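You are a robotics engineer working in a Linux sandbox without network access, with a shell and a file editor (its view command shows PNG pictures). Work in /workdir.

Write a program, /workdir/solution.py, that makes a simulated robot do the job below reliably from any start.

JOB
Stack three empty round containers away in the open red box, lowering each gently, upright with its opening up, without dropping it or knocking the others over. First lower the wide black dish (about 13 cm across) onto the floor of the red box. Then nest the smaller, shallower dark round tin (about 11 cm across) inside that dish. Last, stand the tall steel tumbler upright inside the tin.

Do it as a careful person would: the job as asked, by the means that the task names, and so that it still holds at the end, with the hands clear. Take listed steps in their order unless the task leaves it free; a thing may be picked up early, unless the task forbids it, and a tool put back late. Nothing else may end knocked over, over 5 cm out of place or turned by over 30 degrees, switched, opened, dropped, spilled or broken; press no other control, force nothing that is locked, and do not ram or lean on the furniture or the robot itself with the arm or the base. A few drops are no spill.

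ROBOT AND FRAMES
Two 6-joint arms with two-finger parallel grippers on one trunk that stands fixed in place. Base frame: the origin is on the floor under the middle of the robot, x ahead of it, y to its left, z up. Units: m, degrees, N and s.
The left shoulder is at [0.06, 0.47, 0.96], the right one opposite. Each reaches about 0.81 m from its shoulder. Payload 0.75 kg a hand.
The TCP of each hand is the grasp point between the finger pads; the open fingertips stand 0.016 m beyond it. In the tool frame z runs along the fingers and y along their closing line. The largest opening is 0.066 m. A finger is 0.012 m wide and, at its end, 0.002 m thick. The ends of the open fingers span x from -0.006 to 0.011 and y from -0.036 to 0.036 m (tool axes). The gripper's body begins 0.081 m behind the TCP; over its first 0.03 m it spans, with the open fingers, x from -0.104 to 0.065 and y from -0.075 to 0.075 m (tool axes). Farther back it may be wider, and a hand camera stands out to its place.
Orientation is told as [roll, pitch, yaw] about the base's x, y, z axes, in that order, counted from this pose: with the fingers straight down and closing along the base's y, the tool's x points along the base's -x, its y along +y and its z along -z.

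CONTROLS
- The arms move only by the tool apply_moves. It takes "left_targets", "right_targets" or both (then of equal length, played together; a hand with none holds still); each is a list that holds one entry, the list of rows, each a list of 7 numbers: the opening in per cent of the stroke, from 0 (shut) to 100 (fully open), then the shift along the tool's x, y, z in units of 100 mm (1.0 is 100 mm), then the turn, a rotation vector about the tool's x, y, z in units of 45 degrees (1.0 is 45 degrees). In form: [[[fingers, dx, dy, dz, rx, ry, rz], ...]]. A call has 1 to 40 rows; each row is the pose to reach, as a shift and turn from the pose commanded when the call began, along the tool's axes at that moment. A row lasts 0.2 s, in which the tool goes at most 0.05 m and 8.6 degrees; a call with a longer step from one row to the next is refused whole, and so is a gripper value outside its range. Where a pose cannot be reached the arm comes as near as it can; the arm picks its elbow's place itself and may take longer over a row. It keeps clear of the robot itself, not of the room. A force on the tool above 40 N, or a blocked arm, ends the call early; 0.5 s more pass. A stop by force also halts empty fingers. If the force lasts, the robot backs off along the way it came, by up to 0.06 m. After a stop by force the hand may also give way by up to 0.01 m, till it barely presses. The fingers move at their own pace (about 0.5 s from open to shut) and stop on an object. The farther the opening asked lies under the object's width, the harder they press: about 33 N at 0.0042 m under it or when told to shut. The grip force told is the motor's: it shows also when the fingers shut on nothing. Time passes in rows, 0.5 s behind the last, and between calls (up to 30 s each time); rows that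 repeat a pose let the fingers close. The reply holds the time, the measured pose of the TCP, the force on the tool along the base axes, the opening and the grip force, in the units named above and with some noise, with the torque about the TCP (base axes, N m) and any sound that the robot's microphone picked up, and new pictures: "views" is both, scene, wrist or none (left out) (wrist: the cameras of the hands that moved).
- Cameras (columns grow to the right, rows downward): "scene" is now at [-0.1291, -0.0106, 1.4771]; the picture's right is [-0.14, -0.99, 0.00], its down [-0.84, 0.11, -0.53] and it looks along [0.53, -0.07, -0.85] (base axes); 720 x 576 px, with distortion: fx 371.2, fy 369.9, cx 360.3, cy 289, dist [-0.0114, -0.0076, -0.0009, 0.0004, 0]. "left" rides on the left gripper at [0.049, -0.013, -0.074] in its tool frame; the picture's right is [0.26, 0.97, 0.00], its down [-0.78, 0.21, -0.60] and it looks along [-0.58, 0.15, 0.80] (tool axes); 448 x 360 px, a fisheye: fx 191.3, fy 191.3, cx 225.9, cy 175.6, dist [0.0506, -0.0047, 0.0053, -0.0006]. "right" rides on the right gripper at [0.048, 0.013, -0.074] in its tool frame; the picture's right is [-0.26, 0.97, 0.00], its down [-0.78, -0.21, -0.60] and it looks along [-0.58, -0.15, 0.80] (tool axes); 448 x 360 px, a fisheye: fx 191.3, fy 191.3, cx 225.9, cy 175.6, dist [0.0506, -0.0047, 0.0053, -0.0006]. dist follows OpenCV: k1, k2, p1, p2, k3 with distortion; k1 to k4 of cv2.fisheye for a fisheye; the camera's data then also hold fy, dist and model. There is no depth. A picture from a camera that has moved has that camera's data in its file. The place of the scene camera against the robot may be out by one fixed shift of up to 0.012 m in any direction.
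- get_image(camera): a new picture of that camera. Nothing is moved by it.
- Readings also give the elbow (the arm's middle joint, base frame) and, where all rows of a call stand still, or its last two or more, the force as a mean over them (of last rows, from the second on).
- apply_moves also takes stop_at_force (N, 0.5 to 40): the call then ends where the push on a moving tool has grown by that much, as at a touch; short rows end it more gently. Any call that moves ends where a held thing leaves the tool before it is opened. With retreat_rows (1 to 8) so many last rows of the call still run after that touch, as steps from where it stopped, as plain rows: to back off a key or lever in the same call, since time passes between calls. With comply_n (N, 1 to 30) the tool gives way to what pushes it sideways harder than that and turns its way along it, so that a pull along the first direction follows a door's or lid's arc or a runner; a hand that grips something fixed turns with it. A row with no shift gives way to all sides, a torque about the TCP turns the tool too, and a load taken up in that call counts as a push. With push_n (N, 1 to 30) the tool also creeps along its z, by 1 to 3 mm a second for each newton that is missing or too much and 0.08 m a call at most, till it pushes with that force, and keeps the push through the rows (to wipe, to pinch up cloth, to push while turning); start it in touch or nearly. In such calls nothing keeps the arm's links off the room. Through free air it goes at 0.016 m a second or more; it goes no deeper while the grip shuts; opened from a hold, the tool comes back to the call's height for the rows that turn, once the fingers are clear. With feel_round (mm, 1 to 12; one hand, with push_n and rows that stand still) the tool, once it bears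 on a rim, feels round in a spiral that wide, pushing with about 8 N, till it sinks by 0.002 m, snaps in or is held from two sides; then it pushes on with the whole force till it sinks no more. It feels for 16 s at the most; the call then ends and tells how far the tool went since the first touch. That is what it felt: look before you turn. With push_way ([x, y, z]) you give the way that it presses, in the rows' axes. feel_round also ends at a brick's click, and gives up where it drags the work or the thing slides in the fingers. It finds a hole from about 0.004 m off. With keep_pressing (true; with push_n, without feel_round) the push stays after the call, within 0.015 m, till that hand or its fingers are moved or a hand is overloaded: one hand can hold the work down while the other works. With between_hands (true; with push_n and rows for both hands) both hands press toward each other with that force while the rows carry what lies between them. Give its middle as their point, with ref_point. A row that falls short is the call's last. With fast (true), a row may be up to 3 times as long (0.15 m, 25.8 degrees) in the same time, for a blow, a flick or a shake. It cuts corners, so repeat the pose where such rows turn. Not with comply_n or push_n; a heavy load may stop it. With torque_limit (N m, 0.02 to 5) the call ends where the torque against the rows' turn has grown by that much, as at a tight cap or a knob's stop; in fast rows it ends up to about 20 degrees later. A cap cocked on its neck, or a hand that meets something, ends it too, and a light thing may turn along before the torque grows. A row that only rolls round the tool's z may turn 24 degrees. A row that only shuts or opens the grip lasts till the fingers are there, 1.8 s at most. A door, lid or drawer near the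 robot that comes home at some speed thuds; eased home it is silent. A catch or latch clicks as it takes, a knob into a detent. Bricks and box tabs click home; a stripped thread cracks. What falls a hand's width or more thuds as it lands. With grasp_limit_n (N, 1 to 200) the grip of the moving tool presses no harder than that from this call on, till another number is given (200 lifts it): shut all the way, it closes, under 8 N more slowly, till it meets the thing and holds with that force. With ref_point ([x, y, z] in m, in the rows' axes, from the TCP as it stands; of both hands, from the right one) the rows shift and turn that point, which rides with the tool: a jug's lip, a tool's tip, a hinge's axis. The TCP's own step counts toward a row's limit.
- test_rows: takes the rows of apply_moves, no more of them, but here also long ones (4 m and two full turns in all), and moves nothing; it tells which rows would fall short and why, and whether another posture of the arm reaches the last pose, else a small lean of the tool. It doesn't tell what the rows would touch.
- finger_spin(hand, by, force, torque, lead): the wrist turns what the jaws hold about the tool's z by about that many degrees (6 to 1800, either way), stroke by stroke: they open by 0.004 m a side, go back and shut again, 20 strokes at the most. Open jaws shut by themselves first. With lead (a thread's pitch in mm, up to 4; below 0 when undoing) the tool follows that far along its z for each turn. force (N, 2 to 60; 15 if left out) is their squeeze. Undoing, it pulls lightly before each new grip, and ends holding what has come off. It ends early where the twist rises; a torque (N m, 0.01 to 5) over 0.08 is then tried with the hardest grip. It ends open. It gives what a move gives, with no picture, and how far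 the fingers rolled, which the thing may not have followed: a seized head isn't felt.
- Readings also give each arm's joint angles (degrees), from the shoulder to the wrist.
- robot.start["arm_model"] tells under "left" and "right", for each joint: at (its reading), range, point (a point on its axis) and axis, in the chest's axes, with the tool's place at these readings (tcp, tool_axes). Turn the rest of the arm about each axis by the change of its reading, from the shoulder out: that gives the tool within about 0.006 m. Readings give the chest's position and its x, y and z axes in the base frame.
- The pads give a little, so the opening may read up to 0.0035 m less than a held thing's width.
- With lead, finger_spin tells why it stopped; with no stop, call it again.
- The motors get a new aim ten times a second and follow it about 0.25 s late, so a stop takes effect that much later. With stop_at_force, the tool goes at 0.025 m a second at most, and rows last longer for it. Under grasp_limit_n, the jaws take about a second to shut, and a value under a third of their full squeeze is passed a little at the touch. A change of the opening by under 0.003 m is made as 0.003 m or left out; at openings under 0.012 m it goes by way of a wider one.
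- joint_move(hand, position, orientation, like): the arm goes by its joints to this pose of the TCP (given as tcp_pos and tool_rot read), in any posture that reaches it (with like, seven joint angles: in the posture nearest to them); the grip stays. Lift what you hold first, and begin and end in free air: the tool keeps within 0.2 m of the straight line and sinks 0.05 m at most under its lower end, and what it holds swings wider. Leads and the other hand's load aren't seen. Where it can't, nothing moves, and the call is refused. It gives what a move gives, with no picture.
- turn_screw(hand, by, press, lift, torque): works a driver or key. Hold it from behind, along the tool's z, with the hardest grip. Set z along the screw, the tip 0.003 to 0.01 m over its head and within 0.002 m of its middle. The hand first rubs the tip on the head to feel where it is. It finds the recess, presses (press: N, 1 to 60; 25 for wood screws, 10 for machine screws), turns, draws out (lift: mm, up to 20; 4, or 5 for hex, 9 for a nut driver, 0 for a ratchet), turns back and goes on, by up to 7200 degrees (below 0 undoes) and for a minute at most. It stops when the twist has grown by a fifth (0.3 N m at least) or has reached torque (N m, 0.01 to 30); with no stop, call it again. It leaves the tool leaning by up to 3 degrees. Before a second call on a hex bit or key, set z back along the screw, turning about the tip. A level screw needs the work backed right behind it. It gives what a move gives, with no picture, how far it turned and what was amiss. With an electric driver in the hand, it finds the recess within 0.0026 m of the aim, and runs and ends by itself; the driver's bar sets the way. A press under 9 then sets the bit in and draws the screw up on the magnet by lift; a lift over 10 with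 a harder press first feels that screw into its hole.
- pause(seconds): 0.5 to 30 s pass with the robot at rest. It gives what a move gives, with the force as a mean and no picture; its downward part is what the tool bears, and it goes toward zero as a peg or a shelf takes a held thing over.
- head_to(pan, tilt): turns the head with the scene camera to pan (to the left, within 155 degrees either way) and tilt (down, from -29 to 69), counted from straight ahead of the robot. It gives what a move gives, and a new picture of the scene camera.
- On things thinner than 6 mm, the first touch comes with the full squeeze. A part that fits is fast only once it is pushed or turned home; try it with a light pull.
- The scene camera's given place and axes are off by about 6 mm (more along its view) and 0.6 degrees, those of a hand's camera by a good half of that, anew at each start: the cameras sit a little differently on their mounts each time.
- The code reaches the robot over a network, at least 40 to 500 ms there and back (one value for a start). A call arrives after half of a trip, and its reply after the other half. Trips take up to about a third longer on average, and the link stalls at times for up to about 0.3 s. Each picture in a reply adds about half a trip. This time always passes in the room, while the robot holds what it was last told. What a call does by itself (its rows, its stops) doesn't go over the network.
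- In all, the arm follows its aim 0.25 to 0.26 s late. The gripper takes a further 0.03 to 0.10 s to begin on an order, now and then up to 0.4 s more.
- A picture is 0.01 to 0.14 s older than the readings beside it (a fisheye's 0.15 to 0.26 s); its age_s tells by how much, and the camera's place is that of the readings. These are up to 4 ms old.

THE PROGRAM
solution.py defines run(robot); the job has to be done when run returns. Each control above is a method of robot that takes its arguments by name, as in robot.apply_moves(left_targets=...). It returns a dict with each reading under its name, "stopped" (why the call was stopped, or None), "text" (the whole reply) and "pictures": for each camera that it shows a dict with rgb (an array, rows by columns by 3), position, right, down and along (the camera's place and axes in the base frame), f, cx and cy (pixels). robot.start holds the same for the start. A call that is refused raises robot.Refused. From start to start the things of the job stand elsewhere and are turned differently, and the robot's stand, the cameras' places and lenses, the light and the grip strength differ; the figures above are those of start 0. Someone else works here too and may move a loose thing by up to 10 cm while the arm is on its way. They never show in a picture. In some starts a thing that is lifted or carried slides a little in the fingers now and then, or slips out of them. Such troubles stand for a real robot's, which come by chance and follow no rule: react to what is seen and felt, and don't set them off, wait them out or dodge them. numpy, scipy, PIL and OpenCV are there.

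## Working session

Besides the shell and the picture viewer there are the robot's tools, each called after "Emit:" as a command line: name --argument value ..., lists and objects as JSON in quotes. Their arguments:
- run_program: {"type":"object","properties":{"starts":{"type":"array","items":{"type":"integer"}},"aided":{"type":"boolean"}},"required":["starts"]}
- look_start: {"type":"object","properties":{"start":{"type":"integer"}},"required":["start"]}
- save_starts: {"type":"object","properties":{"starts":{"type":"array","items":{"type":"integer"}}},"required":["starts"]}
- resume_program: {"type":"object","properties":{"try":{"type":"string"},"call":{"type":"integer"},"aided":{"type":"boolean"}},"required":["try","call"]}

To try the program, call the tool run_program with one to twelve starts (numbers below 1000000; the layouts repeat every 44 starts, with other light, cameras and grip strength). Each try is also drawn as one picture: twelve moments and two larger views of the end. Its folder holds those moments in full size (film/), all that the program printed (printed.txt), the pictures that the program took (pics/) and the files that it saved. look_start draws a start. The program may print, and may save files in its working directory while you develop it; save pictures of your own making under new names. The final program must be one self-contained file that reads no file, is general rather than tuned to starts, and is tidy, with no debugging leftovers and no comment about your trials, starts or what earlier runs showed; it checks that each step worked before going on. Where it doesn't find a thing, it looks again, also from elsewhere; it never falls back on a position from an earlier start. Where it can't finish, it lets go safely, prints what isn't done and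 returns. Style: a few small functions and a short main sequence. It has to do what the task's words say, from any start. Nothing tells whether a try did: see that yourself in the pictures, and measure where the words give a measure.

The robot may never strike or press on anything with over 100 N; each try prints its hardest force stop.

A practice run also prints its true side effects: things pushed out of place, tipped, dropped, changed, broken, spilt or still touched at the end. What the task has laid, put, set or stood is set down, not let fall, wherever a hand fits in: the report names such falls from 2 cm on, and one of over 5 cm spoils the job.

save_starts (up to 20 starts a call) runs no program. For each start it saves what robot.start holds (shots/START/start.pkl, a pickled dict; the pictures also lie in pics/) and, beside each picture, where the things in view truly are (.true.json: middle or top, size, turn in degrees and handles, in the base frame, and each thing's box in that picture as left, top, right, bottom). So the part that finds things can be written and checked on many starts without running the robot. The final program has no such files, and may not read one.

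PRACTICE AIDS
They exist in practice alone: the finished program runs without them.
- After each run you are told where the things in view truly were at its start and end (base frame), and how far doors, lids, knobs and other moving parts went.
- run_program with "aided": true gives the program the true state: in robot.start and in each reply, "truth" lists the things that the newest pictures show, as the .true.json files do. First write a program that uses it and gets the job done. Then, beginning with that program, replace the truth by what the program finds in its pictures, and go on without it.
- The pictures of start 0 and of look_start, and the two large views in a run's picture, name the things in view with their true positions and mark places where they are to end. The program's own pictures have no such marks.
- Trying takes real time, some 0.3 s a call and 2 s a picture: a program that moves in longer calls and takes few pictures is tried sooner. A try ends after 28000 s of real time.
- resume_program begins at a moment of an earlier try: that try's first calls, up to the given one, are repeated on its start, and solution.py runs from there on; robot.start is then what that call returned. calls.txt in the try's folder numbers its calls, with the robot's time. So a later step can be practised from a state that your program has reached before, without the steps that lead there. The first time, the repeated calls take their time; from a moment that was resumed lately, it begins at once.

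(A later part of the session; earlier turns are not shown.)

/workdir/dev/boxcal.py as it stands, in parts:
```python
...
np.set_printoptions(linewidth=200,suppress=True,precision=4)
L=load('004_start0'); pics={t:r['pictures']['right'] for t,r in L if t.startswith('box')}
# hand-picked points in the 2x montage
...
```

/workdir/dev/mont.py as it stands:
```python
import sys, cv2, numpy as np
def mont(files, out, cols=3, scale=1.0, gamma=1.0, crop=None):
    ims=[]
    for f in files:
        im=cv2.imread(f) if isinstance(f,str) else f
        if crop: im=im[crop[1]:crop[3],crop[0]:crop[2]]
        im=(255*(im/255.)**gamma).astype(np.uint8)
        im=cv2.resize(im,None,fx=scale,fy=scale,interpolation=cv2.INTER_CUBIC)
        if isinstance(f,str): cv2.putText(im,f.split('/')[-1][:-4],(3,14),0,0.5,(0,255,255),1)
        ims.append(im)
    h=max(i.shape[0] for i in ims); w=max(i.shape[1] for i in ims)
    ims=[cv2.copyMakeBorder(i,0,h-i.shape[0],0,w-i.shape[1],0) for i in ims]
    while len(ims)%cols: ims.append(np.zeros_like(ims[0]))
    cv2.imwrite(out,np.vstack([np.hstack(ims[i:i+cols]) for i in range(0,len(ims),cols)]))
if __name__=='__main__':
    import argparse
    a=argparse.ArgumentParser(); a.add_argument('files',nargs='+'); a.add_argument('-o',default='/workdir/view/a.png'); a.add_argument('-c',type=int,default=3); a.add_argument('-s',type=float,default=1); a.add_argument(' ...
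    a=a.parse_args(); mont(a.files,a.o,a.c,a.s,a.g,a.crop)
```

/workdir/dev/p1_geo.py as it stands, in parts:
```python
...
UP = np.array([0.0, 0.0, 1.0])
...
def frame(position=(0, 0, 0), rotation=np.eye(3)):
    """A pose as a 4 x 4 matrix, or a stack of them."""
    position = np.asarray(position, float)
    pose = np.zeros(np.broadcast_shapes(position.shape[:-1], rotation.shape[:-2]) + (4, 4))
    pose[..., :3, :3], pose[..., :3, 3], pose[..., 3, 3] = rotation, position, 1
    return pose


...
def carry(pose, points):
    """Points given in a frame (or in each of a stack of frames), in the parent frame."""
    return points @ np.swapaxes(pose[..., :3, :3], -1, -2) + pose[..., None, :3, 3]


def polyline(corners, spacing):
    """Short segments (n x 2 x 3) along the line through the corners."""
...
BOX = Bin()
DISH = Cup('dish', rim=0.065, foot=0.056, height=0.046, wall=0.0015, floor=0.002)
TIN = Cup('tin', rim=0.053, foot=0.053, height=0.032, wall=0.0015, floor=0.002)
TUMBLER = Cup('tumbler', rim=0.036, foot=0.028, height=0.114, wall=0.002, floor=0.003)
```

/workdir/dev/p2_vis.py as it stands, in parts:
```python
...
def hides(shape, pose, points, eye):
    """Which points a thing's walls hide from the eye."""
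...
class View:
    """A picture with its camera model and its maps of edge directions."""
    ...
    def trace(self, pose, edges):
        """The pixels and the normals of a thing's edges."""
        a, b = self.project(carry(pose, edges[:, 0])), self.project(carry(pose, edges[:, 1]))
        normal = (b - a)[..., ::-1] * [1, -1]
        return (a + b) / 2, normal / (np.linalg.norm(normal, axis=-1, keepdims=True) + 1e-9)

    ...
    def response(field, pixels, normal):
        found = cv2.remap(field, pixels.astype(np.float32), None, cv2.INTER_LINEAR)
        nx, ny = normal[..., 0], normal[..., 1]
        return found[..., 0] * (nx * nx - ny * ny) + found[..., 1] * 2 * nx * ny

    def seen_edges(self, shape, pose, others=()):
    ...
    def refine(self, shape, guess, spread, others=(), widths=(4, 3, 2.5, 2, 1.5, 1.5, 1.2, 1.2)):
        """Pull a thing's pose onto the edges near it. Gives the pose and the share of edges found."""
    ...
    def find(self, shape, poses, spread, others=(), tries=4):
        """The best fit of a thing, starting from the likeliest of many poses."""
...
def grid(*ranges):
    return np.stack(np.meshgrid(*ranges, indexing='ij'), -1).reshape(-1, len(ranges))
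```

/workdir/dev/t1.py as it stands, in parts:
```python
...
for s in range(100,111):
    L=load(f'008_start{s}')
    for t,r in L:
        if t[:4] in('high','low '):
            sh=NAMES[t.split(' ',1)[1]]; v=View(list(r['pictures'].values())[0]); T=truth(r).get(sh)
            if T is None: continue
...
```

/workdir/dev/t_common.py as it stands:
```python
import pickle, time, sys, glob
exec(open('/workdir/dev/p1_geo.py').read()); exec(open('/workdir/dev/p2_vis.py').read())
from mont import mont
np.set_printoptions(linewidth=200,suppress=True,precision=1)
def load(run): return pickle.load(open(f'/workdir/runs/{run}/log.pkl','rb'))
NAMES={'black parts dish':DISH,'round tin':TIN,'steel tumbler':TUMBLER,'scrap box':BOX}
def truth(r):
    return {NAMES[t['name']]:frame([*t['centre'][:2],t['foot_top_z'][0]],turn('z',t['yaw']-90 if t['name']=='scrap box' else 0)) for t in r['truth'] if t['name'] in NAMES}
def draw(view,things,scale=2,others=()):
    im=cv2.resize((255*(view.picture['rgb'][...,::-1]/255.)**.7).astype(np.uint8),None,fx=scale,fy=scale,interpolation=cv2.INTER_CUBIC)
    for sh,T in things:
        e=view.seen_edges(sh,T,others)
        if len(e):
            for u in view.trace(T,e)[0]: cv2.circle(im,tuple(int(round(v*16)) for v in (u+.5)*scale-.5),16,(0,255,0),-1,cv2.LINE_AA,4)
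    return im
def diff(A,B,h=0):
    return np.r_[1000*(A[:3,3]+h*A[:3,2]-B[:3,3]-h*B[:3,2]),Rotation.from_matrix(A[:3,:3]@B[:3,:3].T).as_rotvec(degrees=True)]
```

View /workdir/view/a.png

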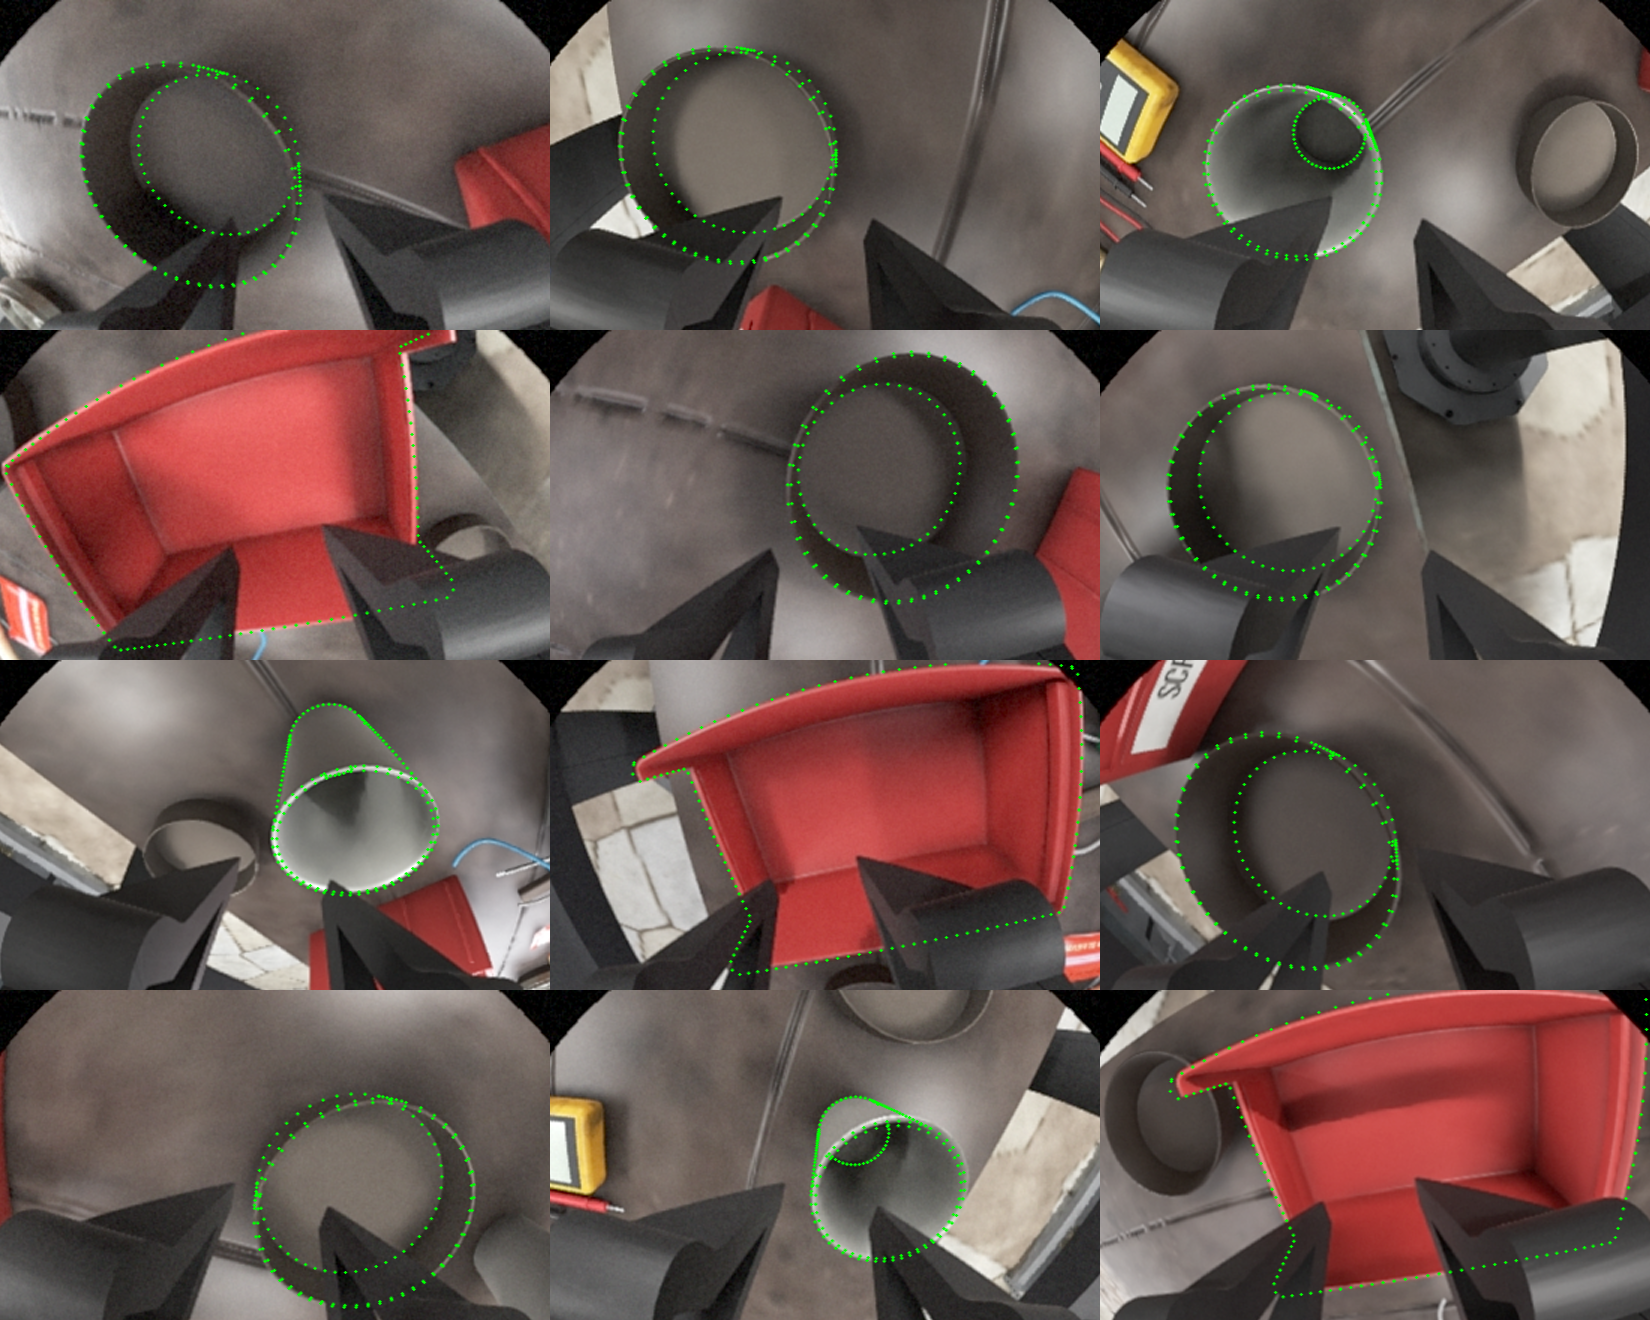

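```bash
cd /workdir/dev; cat > t2.py <<'E'
from t_common import *
np.set_printoptions(precision=2)
D={sh:[] for sh in NAMES.values()}
for s in range(100,111):
    for t,r in load(f'008_start{s}'):
        if t[:4] in('high','low '):
            sh=NAMES[t.split(' ',1)[1]]; v=View(list(r['pictures'].values())[0]); T=truth(r).get(sh)
            g=grid(np.arange(-.024,.025,.003),np.arange(-.024,.025,.003),[-.008,0,.008])
            D[sh].append([v,v.find(sh,frame(g)@T,[.01,.01,.01,3,3,3])[0][0],T])
for t,r in load('004_start0'):
    if t.startswith('box'):
        v=View(r['pictures']['right']); T=truth(r)[BOX]; D[BOX].append([v,v.refine(BOX,T,[.01,.01,.01,3,3,3])[0],T])
# residual profile per edge group
def prof(sh,groups):
    acc={}
    for v,F,T in D[sh]:
        F=v.refine(sh,F,[.01,.01,.01,3,3,3])[0]
        for name,fn,vals in groups:
            out=[]
            for val in vals:
                e=fn(val); base=fn(vals[len(vals)//2]); ok=~hides(sh,F,carry(F,base.mean(1)),v.eye)
                out.append(v.response(v.red_edges if sh is BOX and 'grey' not in name else v.grey_edges,*[a[None] for a in v.trace(F,e)])[0][ok].sum() if ok.any() else 0)
            acc.setdefault(name,[]).append(np.r_[out,ok.sum()])
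    for name,fn,vals in groups:
        a=np.sum(acc[name],0); print(' ',name,' '.join(f'{1000*x:.1f}:{y:.2f}' for x,y in zip(vals,a[:-1]/max(a[-1],1))))
a=np.linspace(0,2*np.pi,49); ring=np.column_stack([np.cos(a),np.sin(a),0*a])
S=np.arange(-4,4.1,.5)/1000
for sh in (DISH,TIN,TUMBLER):
    print(sh.name)
    prof(sh,[('rim',lambda r:polyline(r*ring+sh.height*UP,1),sh.rim+S),('floor',lambda r:polyline(r*ring+sh.floor*UP,1),sh.foot-.001+S),('foot',lambda r:polyline(r*ring,1),sh.foot+.001+S)])
m=lambda c:np.concatenate([polyline(c,.007),polyline(c,.007)*[1,-1,1]])
prof(BOX,[('side',lambda b:m([(-.11,b,.125),(.11,b,.125)]),.074+S),('back',lambda a:m([(-a,0,.125),(-a,.07,.125)]),.1165+S),('front',lambda a:m([(a,0,.069),(a,.06,.069)]),.1145+S),
 ('gap',lambda b:m([(.1145,b,.072),(.1165,b,.12)]),.064+S),('ftop',lambda a:m([(a,.064,.125),(a,.074,.125)]),.1165+S),
 ('grey floor side',lambda b:m([(-.1,b,.004),(.1,b,.004)]),.066+S),('grey floor back',lambda a:m([(-a,0,.004),(-a,.06,.004)]),.108+S),('grey floor front',lambda a:m([(a,0,.004),(a,.06,.004)]),.108+S)])
E
python3 t2.py
```

```text
dish
  rim 61.0:0.12 61.5:0.15 62.0:0.19 62.5:0.26 63.0:0.36 63.5:0.46 64.0:0.58 64.5:0.66 65.0:0.67 65.5:0.59 66.0:0.45 66.5:0.30 67.0:0.19 67.5:0.11 68.0:0.06 68.5:0.03 69.0:0.02
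  floor 51.0:0.06 51.5:0.05 52.0:0.04 52.5:0.04 53.0:0.05 53.5:0.08 54.0:0.14 54.5:0.22 55.0:0.30 55.5:0.38 56.0:0.44 56.5:0.48 57.0:0.49 57.5:0.46 58.0:0.40 58.5:0.33 59.0:0.27
  foot 53.0:0.28 53.5:0.33 54.0:0.32 54.5:0.30 55.0:0.23 55.5:0.20 56.0:0.23 56.5:0.32 57.0:0.41 57.5:0.42 58.0:0.31 58.5:0.19 59.0:0.14 59.5:0.13 60.0:0.15 60.5:0.16 61.0:0.16
tin
  rim 49.0:0.08 49.5:0.08 50.0:0.09 50.5:0.14 51.0:0.24 51.5:0.40 52.0:0.57 52.5:0.70 53.0:0.73 53.5:0.63 54.0:0.46 54.5:0.32 55.0:0.22 55.5:0.16 56.0:0.11 56.5:0.08 57.0:0.07
  floor 48.0:0.07 48.5:0.06 49.0:0.07 49.5:0.08 50.0:0.11 50.5:0.16 51.0:0.25 51.5:0.38 52.0:0.54 52.5:0.66 53.0:0.69 53.5:0.61 54.0:0.47 54.5:0.34 55.0:0.23 55.5:0.17 56.0:0.15
  foot 50.0:0.20 50.5:0.23 51.0:0.30 51.5:0.40 52.0:0.51 52.5:0.60 53.0:0.63 53.5:0.62 54.0:0.55 54.5:0.41 55.0:0.26 55.5:0.16 56.0:0.12 56.5:0.12 57.0:0.13 57.5:0.13 58.0:0.14
tumbler
  rim 32.0:0.11 32.5:0.13 33.0:0.16 33.5:0.20 34.0:0.27 34.5:0.33 35.0:0.36 35.5:0.42 36.0:0.52 36.5:0.63 37.0:0.62 37.5:0.45 38.0:0.22 38.5:0.07 39.0:0.02 39.5:0.01 40.0:0.01
  floor 23.0:0.22 23.5:0.20 24.0:0.19 24.5:0.17 25.0:0.16 25.5:0.15 26.0:0.14 26.5:0.14 27.0:0.14 27.5:0.14 28.0:0.14 28.5:0.13 29.0:0.13 29.5:0.13 30.0:0.12 30.5:0.11 31.0:0.11
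  foot 25.0:0.06 25.5:0.06 26.0:0.08 26.5:0.12 27.0:0.22 27.5:0.36 28.0:0.54 28.5:0.73 29.0:0.88 29.5:0.88 30.0:0.74 30.5:0.51 31.0:0.28 31.5:0.12 32.0:0.04 32.5:0.03 33.0:0.03
  side 70.0:0.04 70.5:0.07 71.0:0.11 71.5:0.16 72.0:0.21 72.5:0.26 73.0:0.32 73.5:0.40 74.0:0.45 74.5:0.44 75.0:0.37 75.5:0.28 76.0:0.19 76.5:0.13 77.0:0.08 77.5:0.05 78.0:0.02
  back 112.5:0.07 113.0:0.08 113.5:0.10 114.0:0.12 114.5:0.18 115.0:0.28 115.5:0.39 116.0:0.49 116.5:0.50 117.0:0.41 117.5:0.32 118.0:0.26 118.5:0.22 119.0:0.20 119.5:0.18 120.0:0.14 120.5:0.09
  front 110.5:0.13 111.0:0.20 111.5:0.28 112.0:0.38 112.5:0.47 113.0:0.57 113.5:0.65 114.0:0.69 114.5:0.69 115.0:0.65 115.5:0.57 116.0:0.48 116.5:0.38 117.0:0.30 117.5:0.25 118.0:0.21 118.5:0.18
  gap 60.0:0.07 60.5:0.09 61.0:0.13 61.5:0.21 62.0:0.31 62.5:0.44 63.0:0.55 63.5:0.56 64.0:0.48 64.5:0.35 65.0:0.22 65.5:0.13 66.0:0.07 66.5:0.04 67.0:0.03 67.5:0.02 68.0:0.01
  ftop 112.5:0.20 113.0:0.24 113.5:0.29 114.0:0.32 114.5:0.34 115.0:0.37 115.5:0.34 116.0:0.27 116.5:0.23 117.0:0.20 117.5:0.20 118.0:0.19 118.5:0.15 119.0:0.13 119.5:0.12 120.0:0.09 120.5:0.06
  grey floor side 62.0:0.13 62.5:0.13 63.0:0.13 63.5:0.14 64.0:0.15 64.5:0.19 65.0:0.24 65.5:0.29 66.0:0.35 66.5:0.39 67.0:0.42 67.5:0.44 68.0:0.44 68.5:0.42 69.0:0.39 69.5:0.36 70.0:0.32
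  grey floor back 104.0:0.09 104.5:0.09 105.0:0.09 105.5:0.09 106.0:0.11 106.5:0.18 107.0:0.27 107.5:0.38 108.0:0.44 108.5:0.45 109.0:0.41 109.5:0.35 110.0:0.32 110.5:0.30 111.0:0.32 111.5:0.35 112.0:0.39
  grey floor front 104.0:0.01 104.5:0.01 105.0:0.01 105.5:0.01 106.0:0.02 106.5:0.04 107.0:0.09 107.5:0.17 108.0:0.27 108.5:0.35 109.0:0.39 109.5:0.40 110.0:0.37 110.5:0.33 111.0:0.29 111.5:0.27 112.0:0.27
```

```bash
cd /workdir/dev; cat > t3.py <<'E'
from t_common import *
from scipy.optimize import minimize
np.set_printoptions(precision=2)
D={sh:[] for sh in NAMES.values()}
for s in range(100,111):
    for t,r in load(f'008_start{s}'):
        if t[:4] in('high','low '):
            sh=NAMES[t.split(' ',1)[1]]; v=View(list(r['pictures'].values())[0]); T=truth(r).get(sh)
            g=grid(np.arange(-.024,.025,.003),np.arange(-.024,.025,.003),[-.008,0,.008])
            D[sh].append([v,v.find(sh,frame(g)@T,[.01,.01,.01,3,3,3])[0][0],T])
for t,r in load('004_start0'):
    if t.startswith('box'):
        v=View(r['pictures']['right']); T=truth(r)[BOX]; D[BOX].append([v,v.refine(BOX,T,[.01,.01,.01,3,3,3])[0],T])
def total(sh,keep=False):
    tot=[]
    for d in D[sh]:
        v,F,T=d
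        F=v.refine(sh,F,[.01,.01,.01,3,3,3],widths=(1.5,1.2,1.2))[0]
        if keep: d[1]=F
        tot.append(v.response(v.red_edges if sh is BOX else v.grey_edges,*[a[None] for a in v.trace(F,v.seen_edges(sh,F))]).mean())
    return np.mean(tot)
def tune(sh,x0,setp):
    x=np.array(x0,float)
    for it in range(5):
        for i in range(len(x)):
            f=[]
            for d in(-1,0,1):
                y=x.copy(); y[i]+=d*.6; setp(y/1000); f.append(total(sh))
            c=f[0]+f[2]-2*f[1]
            x[i]+=np.clip(-.6*(f[2]-f[0])/2/c,-1,1) if c<0 else np.sign(f[2]-f[0])*.6
        setp(x/1000); print(sh.name,x,round(total(sh,True),3),flush=True)
if sys.argv[1]=='cups':
  for sh in(DISH,TIN,TUMBLER):
    def setp(x): sh.foot,sh.floor,sh.wall=x
    tune(sh,[sh.foot*1000,sh.floor*1000,sh.wall*1000],setp)
else:
    def setp(x): BOX.top=(.1165,x[0]); BOX.foot=(x[1],x[2]); BOX.front=x[3]; BOX.gap=x[4]
    tune(BOX,[74,112,69,69,64],setp)
    print(np.array([diff(F,T,.125) for v,F,T in D[BOX]]))
    mont([draw(v,[(BOX,F)],1.5)[:400,20:650] for v,F,T in D[BOX][1::2]+D[BOX][-1:]+D[BOX][-3:-2]][:9],'/workdir/view/a.png',3,.85)
E
python3 t3.py cups > /tmp/o1 & python3 t3.py box; wait; cat /tmp/o1
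```

```text
red box [ 75.   112.18  70.    68.66  63.03] 0.535
red box [ 75.47 112.78  69.4   69.26  63.03] 0.541
red box [ 75.57 113.21  69.13  69.47  63.06] 0.541
red box [ 75.69 114.21  69.73  69.6   63.05] 0.54
red box [ 75.89 114.45  69.49  69.    63.07] 0.539
[[-7.03 -9.53 -8.65  0.57  5.14 -1.78]
 [-7.27 -4.24 -5.63 -0.12  2.3  -0.37]
 [-4.42 -5.56 -5.83 -0.97 -2.2  -0.99]
 [-7.53 -4.8  -5.16 -1.94 -3.36 -1.14]
 [-1.35 -1.83 -0.46  0.96  3.91 -3.05]
 [-1.73 -3.54  0.27  1.85  3.11 -2.68]
 [ 6.13 -8.42 -0.39 -1.92  1.54 -3.8 ]
 [ 7.59 -7.34  0.92 -2.02  2.45 -3.76]
 [ 6.9  -1.03  0.11 -2.49 -1.29  1.95]
 [ 7.08  0.8   0.73 -3.18 -0.54  2.14]
 [-6.15 -4.36  0.43 -1.13  1.    0.13]
 [-5.61 -2.61 -0.35 -1.31  0.91  0.02]
 [-0.73 -7.27  0.43 -0.34  0.33  0.51]
 [ 4.07 -8.69  3.2  -0.21  1.82  0.64]
 [-1.16  2.7   1.31  1.13  0.81  0.07]]
dish [57.    2.6   0.89] 0.575
dish [58.    3.6   0.76] 0.625
dish [57.9   3.5   0.84] 0.621
dish [57.94  3.56  0.8 ] 0.623
dish [57.94  3.48  0.79] 0.623
tin [53.75  1.98  0.5 ] 0.698
tin [53.38  1.65  0.26] 0.711
tin [53.54  1.06 -0.1 ] 0.71
tin [53.74  0.5   0.04] 0.716
tin [53.9   0.43  0.04] 0.718
tumbler [27.   2.   1.4] 0.552
tumbler [26.4  1.   0.8] 0.622
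tumbler [25.4   1.64 -0.2 ] 0.652
tumbler [25.83  1.04  0.56] 0.663
tumbler [25.53  1.42  0.35] 0.679
```

View /workdir/view/a.png

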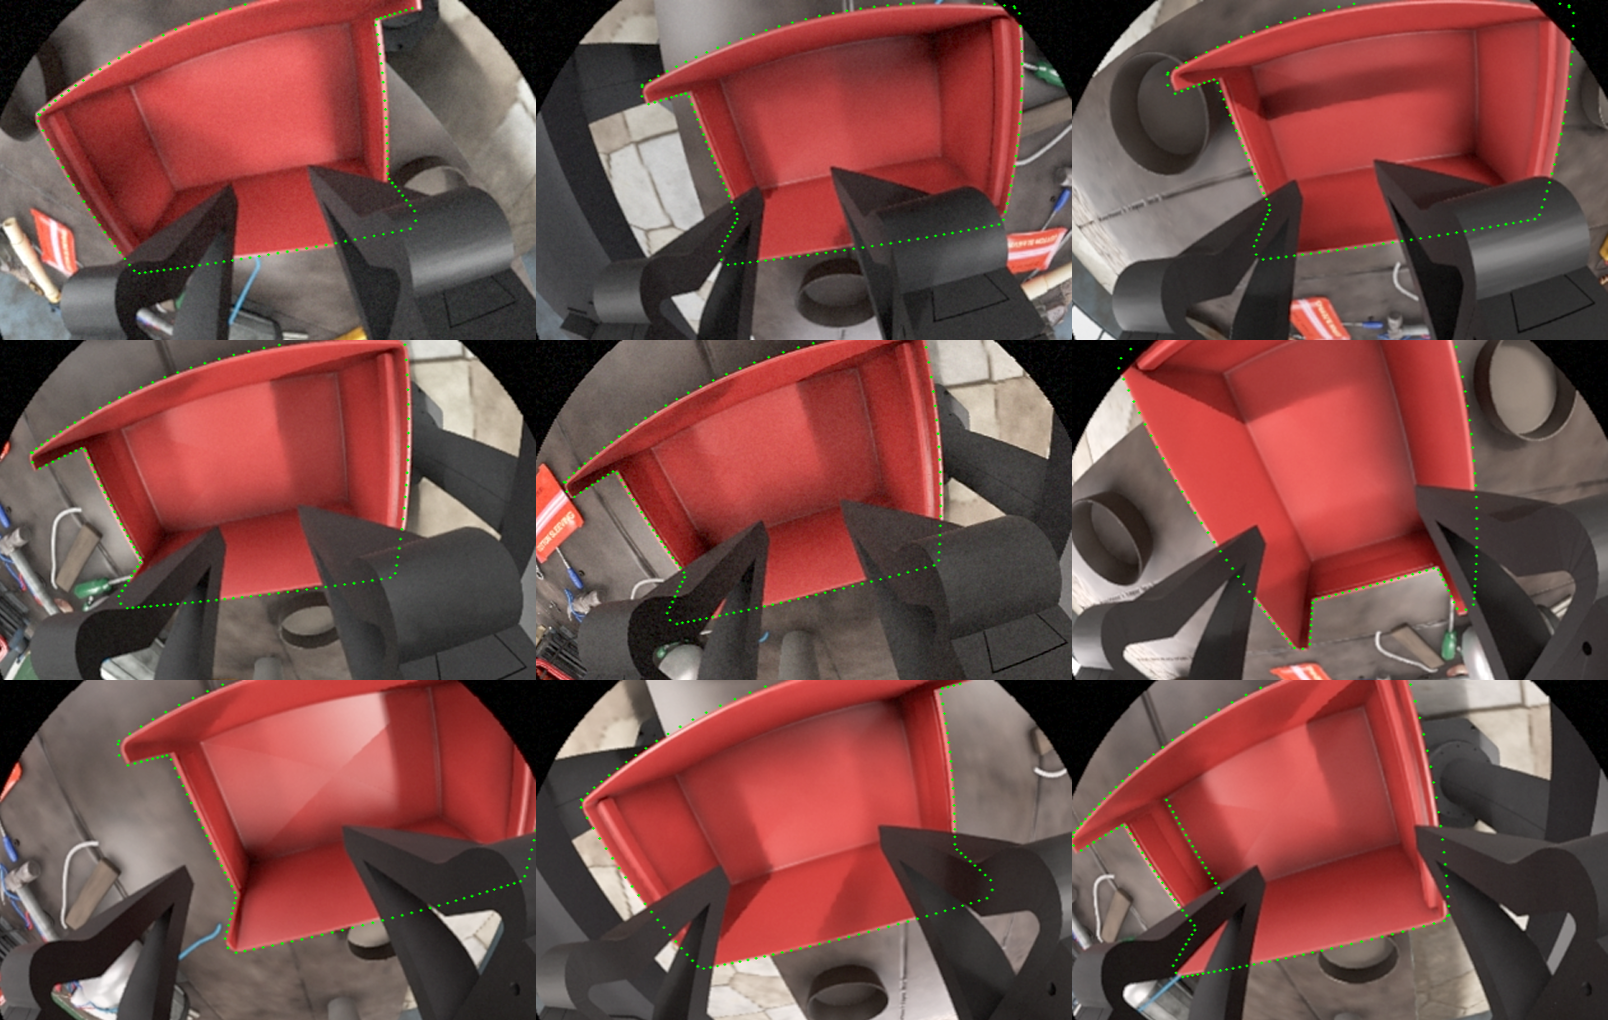

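```bash
cd /workdir/dev; cat > t4.py <<'E'
from t_common import *
np.set_printoptions(precision=2)
D=[]
for s in range(100,111):
    for t,r in load(f'008_start{s}'):
        if t.endswith('box'):
            v=View(list(r['pictures'].values())[0]); T=truth(r).get(BOX)
            g=grid(np.arange(-.024,.025,.003),np.arange(-.024,.025,.003),[-.008,0,.008])
            D.append([v,v.find(BOX,frame(g)@T,[.01,.01,.01,3,3,3])[0][0],T])
for t,r in load('004_start0'):
    if t.startswith('box'):
        v=View(r['pictures']['right']); T=truth(r)[BOX]; D.append([v,v.refine(BOX,T,[.01,.01,.01,3,3,3])[0],T])
names='bb bm bf af gap ef hf hb hft gl ab2'.split(); x=np.array([73,75,73,116.5,63,114,69,125,125,63,116.5])
def edges(x):
    bb,bm,bf,af,gap,ef,hf,hb,hft,gl,ab2=x/1000; a=.1165; h=.125
    k=lambda t:bm+((bb if t<0 else bf)-bm)*t*t
    side=[(t*(a if t<0 else af),k(t),h+((hb if t<0 else hft)-h)*t*t) for t in (-1,-.5,0,.5,1)]
    c=[(-ab2,0,hb),*side,(af,gap,hft),(ef,gl,hf),(ef,0,hf)]
    P=np.concatenate([np.linspace(p,q,n) [:-1] for p,q,n in zip(c[:-1],c[1:],(11,9,9,9,9,3,9,10))]+[[c[-1]]])
    E=np.stack([P[:-1],P[1:]],1); return np.concatenate([E,E*[1,-1,1]])
import p1_geo
from scipy.optimize import least_squares
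BOX.edges=lambda eye:edges(x)
for it,width in enumerate((3,2,2,1.5,1.5,1.5,1.2,1.2)):
    obs=[]
    for d in D:
        v,F,T=d; E=edges(x); px,n=v.trace(F,E); off=np.linspace(-2.5,2.5,21)*width
        a=v.response(v.red_edges,px[:,None]+off[:,None]*n[:,None],n[:,None]); pull=np.maximum(a,0)**2*np.exp(-.5*(off/width)**2)*width/4
        w=pull.sum(1)/(pull.sum(1)+.3); obs.append((px+n*(pull@off/(pull.sum(1)+1e-9))[:,None],n,np.sqrt(w)))
    def pose(F,y): return F@frame(y[:3]/1000,Rotation.from_rotvec(y[3:],degrees=True).as_matrix())
    def res(z):
        E=edges(x+z[:len(x)]); return np.concatenate([((d[0].trace(pose(d[1],y),E)[0]-p)*n).sum(1)*w for d,y,(p,n,w) in zip(D,z[len(x):].reshape(-1,6),obs)]+[z*.3])
    s=least_squares(res,np.zeros(len(x)+6*len(D)),loss='soft_l1',f_scale=.5,max_nfev=6)
    for d,y in zip(D,s.x[len(x):].reshape(-1,6)): d[1]=pose(d[1],y)
    x=x+s.x[:len(x)]; print(dict(zip(names,x.round(1).tolist())),np.sqrt((s.fun**2).mean()).round(2))
print(np.array([diff(F,T,.125) for v,F,T in D]))
mont([draw(v,[(BOX,F)],1.5)[:400,20:650] for v,F,T in D[1::2]+D[-1:]+D[-3:-2]][:6],'/workdir/view/a.png',3,.85)
E
python3 t4.py
```

```text
{'bb': 72.4, 'bm': 74.7, 'bf': 75.1, 'af': 114.9, 'gap': 63.1, 'ef': 115.2, 'hf': 67.5, 'hb': 126.3, 'hft': 124.2, 'gl': 63.5, 'ab2': 115.7} 0.58
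{'bb': 72.2, 'bm': 74.7, 'bf': 75.5, 'af': 114.9, 'gap': 63.0, 'ef': 115.3, 'hf': 67.2, 'hb': 126.7, 'hft': 123.8, 'gl': 63.5, 'ab2': 115.6} 0.44
{'bb': 72.1, 'bm': 74.7, 'bf': 75.7, 'af': 115.0, 'gap': 63.0, 'ef': 115.4, 'hf': 67.0, 'hb': 126.9, 'hft': 123.6, 'gl': 63.5, 'ab2': 115.6} 0.45
{'bb': 72.1, 'bm': 74.8, 'bf': 75.8, 'af': 115.1, 'gap': 63.0, 'ef': 115.4, 'hf': 66.9, 'hb': 127.1, 'hft': 123.4, 'gl': 63.6, 'ab2': 115.5} 0.37
{'bb': 72.1, 'bm': 74.8, 'bf': 75.9, 'af': 115.2, 'gap': 63.0, 'ef': 115.4, 'hf': 66.8, 'hb': 127.3, 'hft': 123.2, 'gl': 63.6, 'ab2': 115.5} 0.37
{'bb': 72.0, 'bm': 74.8, 'bf': 75.9, 'af': 115.3, 'gap': 63.0, 'ef': 115.4, 'hf': 66.6, 'hb': 127.4, 'hft': 123.1, 'gl': 63.6, 'ab2': 115.5} 0.37
{'bb': 72.0, 'bm': 74.8, 'bf': 76.0, 'af': 115.4, 'gap': 62.9, 'ef': 115.5, 'hf': 66.4, 'hb': 127.5, 'hft': 123.0, 'gl': 63.7, 'ab2': 115.5} 0.31
{'bb': 72.0, 'bm': 74.9, 'bf': 76.1, 'af': 115.4, 'gap': 62.9, 'ef': 115.5, 'hf': 66.3, 'hb': 127.6, 'hft': 122.9, 'gl': 63.7, 'ab2': 115.5} 0.3
[[-9.02 -8.46 -7.38  1.43  4.92 -1.76]
 [-6.09 -6.71 -5.1   1.15  4.06 -1.42]
 [-6.36 -4.57 -5.07 -2.02 -2.53 -0.54]
 [-6.09 -3.34 -5.41 -2.4  -1.68 -0.42]
 [-2.77 -3.34  0.39  1.18  2.68 -2.59]
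 [-2.18 -2.68  0.24  0.65  2.69 -2.66]
 [ 8.25 -9.51  2.26 -1.85  2.4  -3.24]
 [ 9.42 -8.24  2.67 -1.95  2.78 -3.35]
 [ 8.91 -1.74  2.62 -2.32 -0.55  2.47]
 [ 8.84 -0.02  2.25 -2.57 -0.25  2.53]
 [-3.92 -3.95  3.37 -1.28  1.93  0.11]
 [-4.3  -2.23  1.58 -1.46  1.07 -0.07]
 [ 0.07 -7.36  2.46 -0.9   0.41  0.84]
 [ 4.38 -9.05  3.41  0.36  1.21  0.68]
 [ 1.88  4.55  1.73 -0.31  1.35 -0.3 ]]
```

View /workdir/view/a.png

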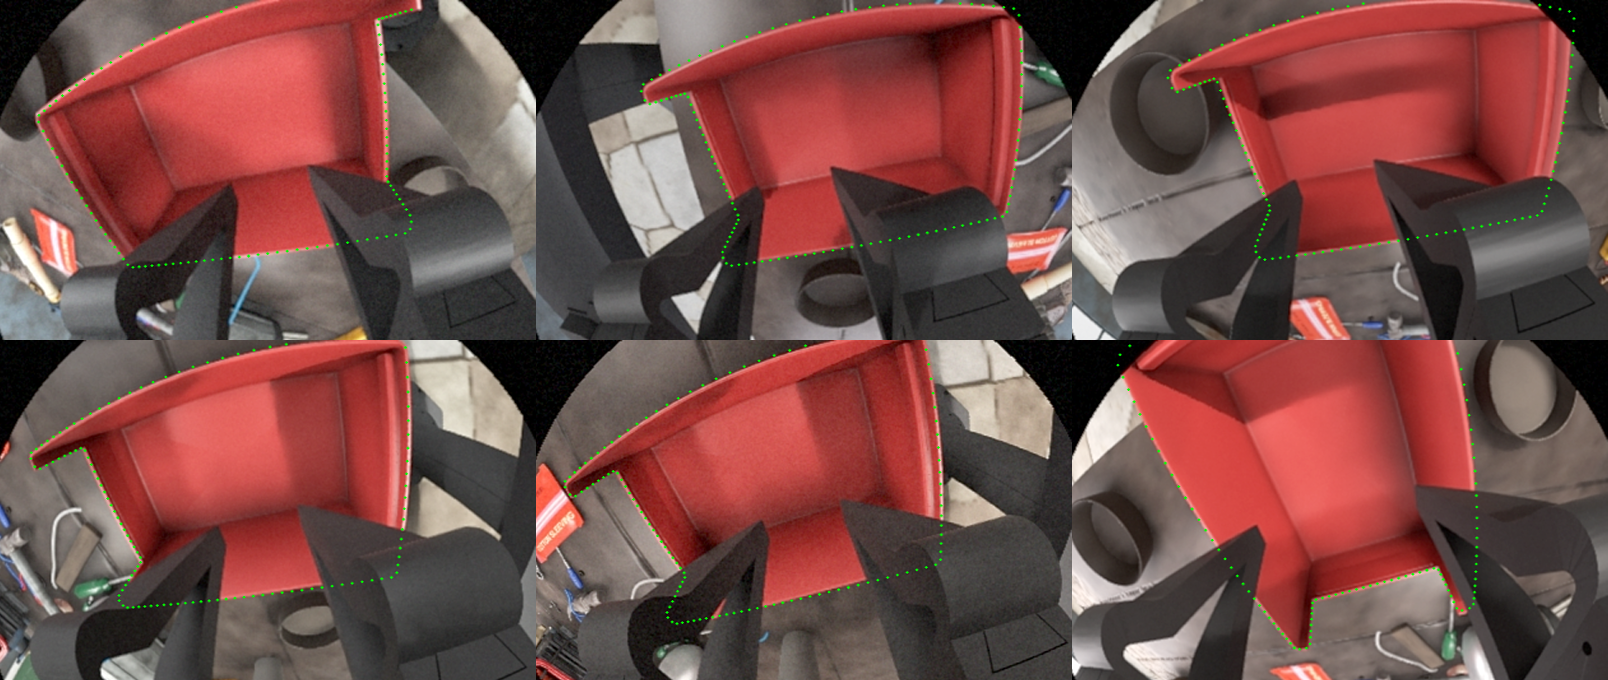

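```bash
cd /workdir/dev; cat > t5.py <<'E'
from t_common import *
np.set_printoptions(precision=2)
ims=[]
for s in (102,103,104,106,109):
    for t,r in load(f'008_start{s}'):
        if t=='low scrap box':
            c,p=list(r['pictures'].items())[0]; v=View(p); T=truth(r).get(BOX)
            print(s,c,{k:p[k] for k in('f','fy','cx','cy','dist','age_s')})
            if s in (103,104):
                rng=np.random.default_rng(0); fits=[]
                for i in range(30):
                    G=T@frame(rng.normal(0,.006,3),Rotation.from_rotvec(rng.normal(0,2.5,3),degrees=True).as_matrix())
                    fits.append(v.refine(BOX,G,[.01,.01,.01,4,4,4],widths=(8,6,5,4,3,2.5,2,1.5,1.2,1.2)))
                fits.sort(key=lambda f:-f[1])
                for F,sc in fits[:30:6]: print('  ',diff(F,T,.125),round(sc,2))
                ims.append(draw(v,[(BOX,fits[0][0])],2)[:480])
mont(ims,'/workdir/view/a.png',2,.9)
E
python3 t5.py
```

```text
102 right {'f': 191.3, 'fy': 191.3, 'cx': 225.9, 'cy': 175.6, 'dist': array([ 0.05, -0.  ,  0.01, -0.  ]), 'age_s': 0.224}
103 right {'f': 191.3, 'fy': 191.3, 'cx': 225.9, 'cy': 175.6, 'dist': array([ 0.05, -0.  ,  0.01, -0.  ]), 'age_s': 0.16}
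   [-2.34 -2.36 -4.57 -2.43 -0.29 -0.24] 0.66
   [-3.2  -2.56 -4.5  -2.39 -0.75 -0.25] 0.65
   [-3.16 -2.56 -4.59 -2.32 -0.7  -0.19] 0.65
   [-3.96 -2.87 -4.38 -2.09 -1.07 -0.26] 0.65
   [-4.57 -2.97 -4.48 -2.01 -1.41 -0.05] 0.64
104 right {'f': 191.3, 'fy': 191.3, 'cx': 225.9, 'cy': 175.6, 'dist': array([ 0.05, -0.  ,  0.01, -0.  ]), 'age_s': 0.211}
   [-4.44 -6.1   1.99  2.6   1.2  -1.81] 0.54
   [-4.23 -3.14  1.9   1.26  1.88 -1.6 ] 0.54
   [-3.83 -2.43  1.75  0.93  2.15 -1.71] 0.53
   [-3.65 -2.12  1.76  0.75  2.34 -1.82] 0.53
   [-12.41  25.07  -0.08  -9.86   5.2    5.22] 0.44
106 right {'f': 191.3, 'fy': 191.3, 'cx': 225.9, 'cy': 175.6, 'dist': array([ 0.05, -0.  ,  0.01, -0.  ]), 'age_s': 0.234}
109 right {'f': 191.3, 'fy': 191.3, 'cx': 225.9, 'cy': 175.6, 'dist': array([ 0.05, -0.  ,  0.01, -0.  ]), 'age_s': 0.201}
```

View /workdir/view/a.png

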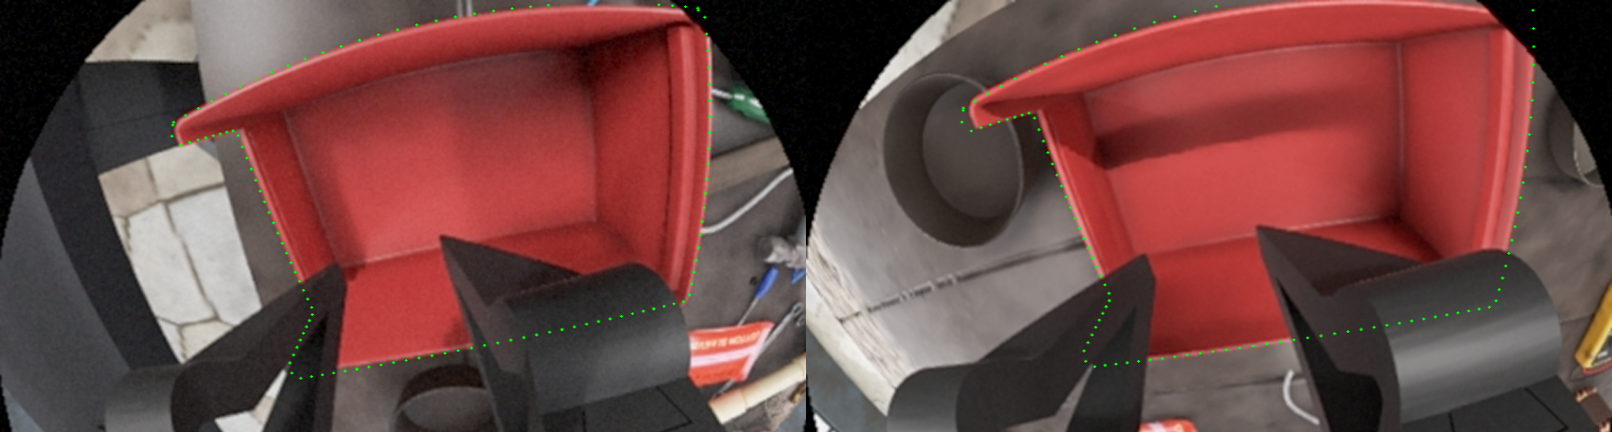

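```bash
cd /workdir/dev; cat > t6.py <<'E'
from t_common import *
from scipy.optimize import least_squares
np.set_printoptions(precision=2)
for s in range(100,111):
    L=load(f'008_start{s}'); row=f'{s}'
    for cam in ('left','right'):
        ps=[r['pictures'][cam] for t,r in L if cam in r.get('pictures',{})]
        im=np.max([p['rgb'].astype(np.float32).mean(2) for p in ps],0); pts=[]
        for a in np.radians(np.r_[np.arange(-52,25,2),np.arange(155,232,2)]):
            rr=np.arange(195,250,.25); u,v=225.9+rr*np.cos(a),175.6+rr*np.sin(a)
            g=cv2.remap(im,u[None].astype(np.float32),v[None].astype(np.float32),1)[0]; d=g[:-6]-g[6:]
            ok=(u[6:]>2)&(u[6:]<445)&(v[6:]>2); lit=np.nonzero((g[:-6]>25)&ok)[0]
            if len(lit) and lit[-1]<ok.sum()-12:
                lo=max(lit[-1]-12,0); i=lo+d[lo:lit[-1]+1].argmax()+3; pts.append((u[i],v[i]))
        pts=np.array(pts); f=least_squares(lambda x:np.hypot(*(pts-x[:2]).T)-x[2],[225,175,225],loss='cauchy',f_scale=.5)
        row+=f' {cam} {f.x} n{len(pts)} f={ps[0]["f"]}'
    print(row,L[0][1]['pictures']['scene']['f'])
E
python3 t6.py
cat > t7.py <<'E'
from t_common import *
np.set_printoptions(precision=2)
BOX.top=(.1155,.074); BOX.front=.068; BOX.gap=.063
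for s in (102,103,104,106,109):
    for t,r in load(f'008_start{s}'):
        if t.endswith('scrap box'):
            c,p=list(r['pictures'].items())[0]; p=dict(p); v=View(p); T=truth(r).get(BOX); out=[]
            F0=v.refine(BOX,T,[.01,.01,.01,4,4,4],widths=(8,6,5,4,3,2.5,2,1.5,1.2,1.2))[0]
            for k in np.arange(.94,1.061,.015):
                p['f']=p['fy']=191.3*k
                F,sc=v.refine(BOX,F0,[.01,.01,.01,4,4,4],widths=(6,5,4,3,2.5,2,1.5,1.2,1.2))
                out.append(v.response(v.red_edges,*[a[None] for a in v.trace(F,v.seen_edges(BOX,F))]).mean())
            print(s,t[:4],np.array(out))
E
python3 t7.py
```

```text
100 left [225.95 175.44 228.83] n35 f=191.3 right [225.88 175.61 228.27] n39 f=191.3 316.9
101 left [225.82 175.53 228.55] n37 f=191.3 right [225.88 175.54 228.52] n37 f=191.3 320.7
102 left [225.86 175.58 228.44] n37 f=191.3 right [225.85 175.41 228.67] n35 f=191.3 315.5
103 left [225.82 175.66 228.53] n37 f=191.3 right [225.85 175.52 228.58] n36 f=191.3 326.9
104 left [225.85 175.45 228.47] n36 f=191.3 right [225.78 175.39 228.48] n38 f=191.3 364.7
105 left [225.81 175.52 228.56] n37 f=191.3 right [225.79 175.54 228.64] n36 f=191.3 302.1
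106 left [225.95 175.46 228.72] n36 f=191.3 right [225.81 175.66 228.59] n34 f=191.3 377.1
107 left [225.89 175.43 228.53] n37 f=191.3 right [225.92 175.71 228.55] n39 f=191.3 323.6
108 left [225.89 175.59 228.43] n37 f=191.3 right [225.85 175.64 228.47] n37 f=191.3 329.5
109 left [225.86 175.8  228.39] n39 f=191.3 right [225.89 175.6  228.39] n38 f=191.3 372.0
110 left [225.88 175.6  228.49] n36 f=191.3 right [225.84 175.68 228.61] n36 f=191.3 343.3
102 high [0.49 0.48 0.51 0.52 0.52 0.5  0.48 0.43 0.47]
102 low  [0.45 0.45 0.4  0.36 0.37 0.39 0.39 0.34 0.31]
103 high [0.53 0.57 0.6  0.62 0.63 0.62 0.59 0.57 0.54]
103 low  [0.4  0.44 0.47 0.49 0.5  0.5  0.49 0.48 0.45]
104 high [0.53 0.54 0.53 0.53 0.54 0.55 0.57 0.57 0.55]
104 low  [0.32 0.33 0.35 0.35 0.37 0.38 0.37 0.38 0.38]
106 high [0.6  0.61 0.61 0.59 0.56 0.53 0.5  0.47 0.46]
106 low  [0.55 0.58 0.6  0.61 0.59 0.57 0.53 0.5  0.48]
109 high [0.62 0.63 0.62 0.6  0.59 0.57 0.55 0.53 0.51]
109 low  [0.54 0.56 0.55 0.55 0.51 0.49 0.46 0.43 0.43]
```

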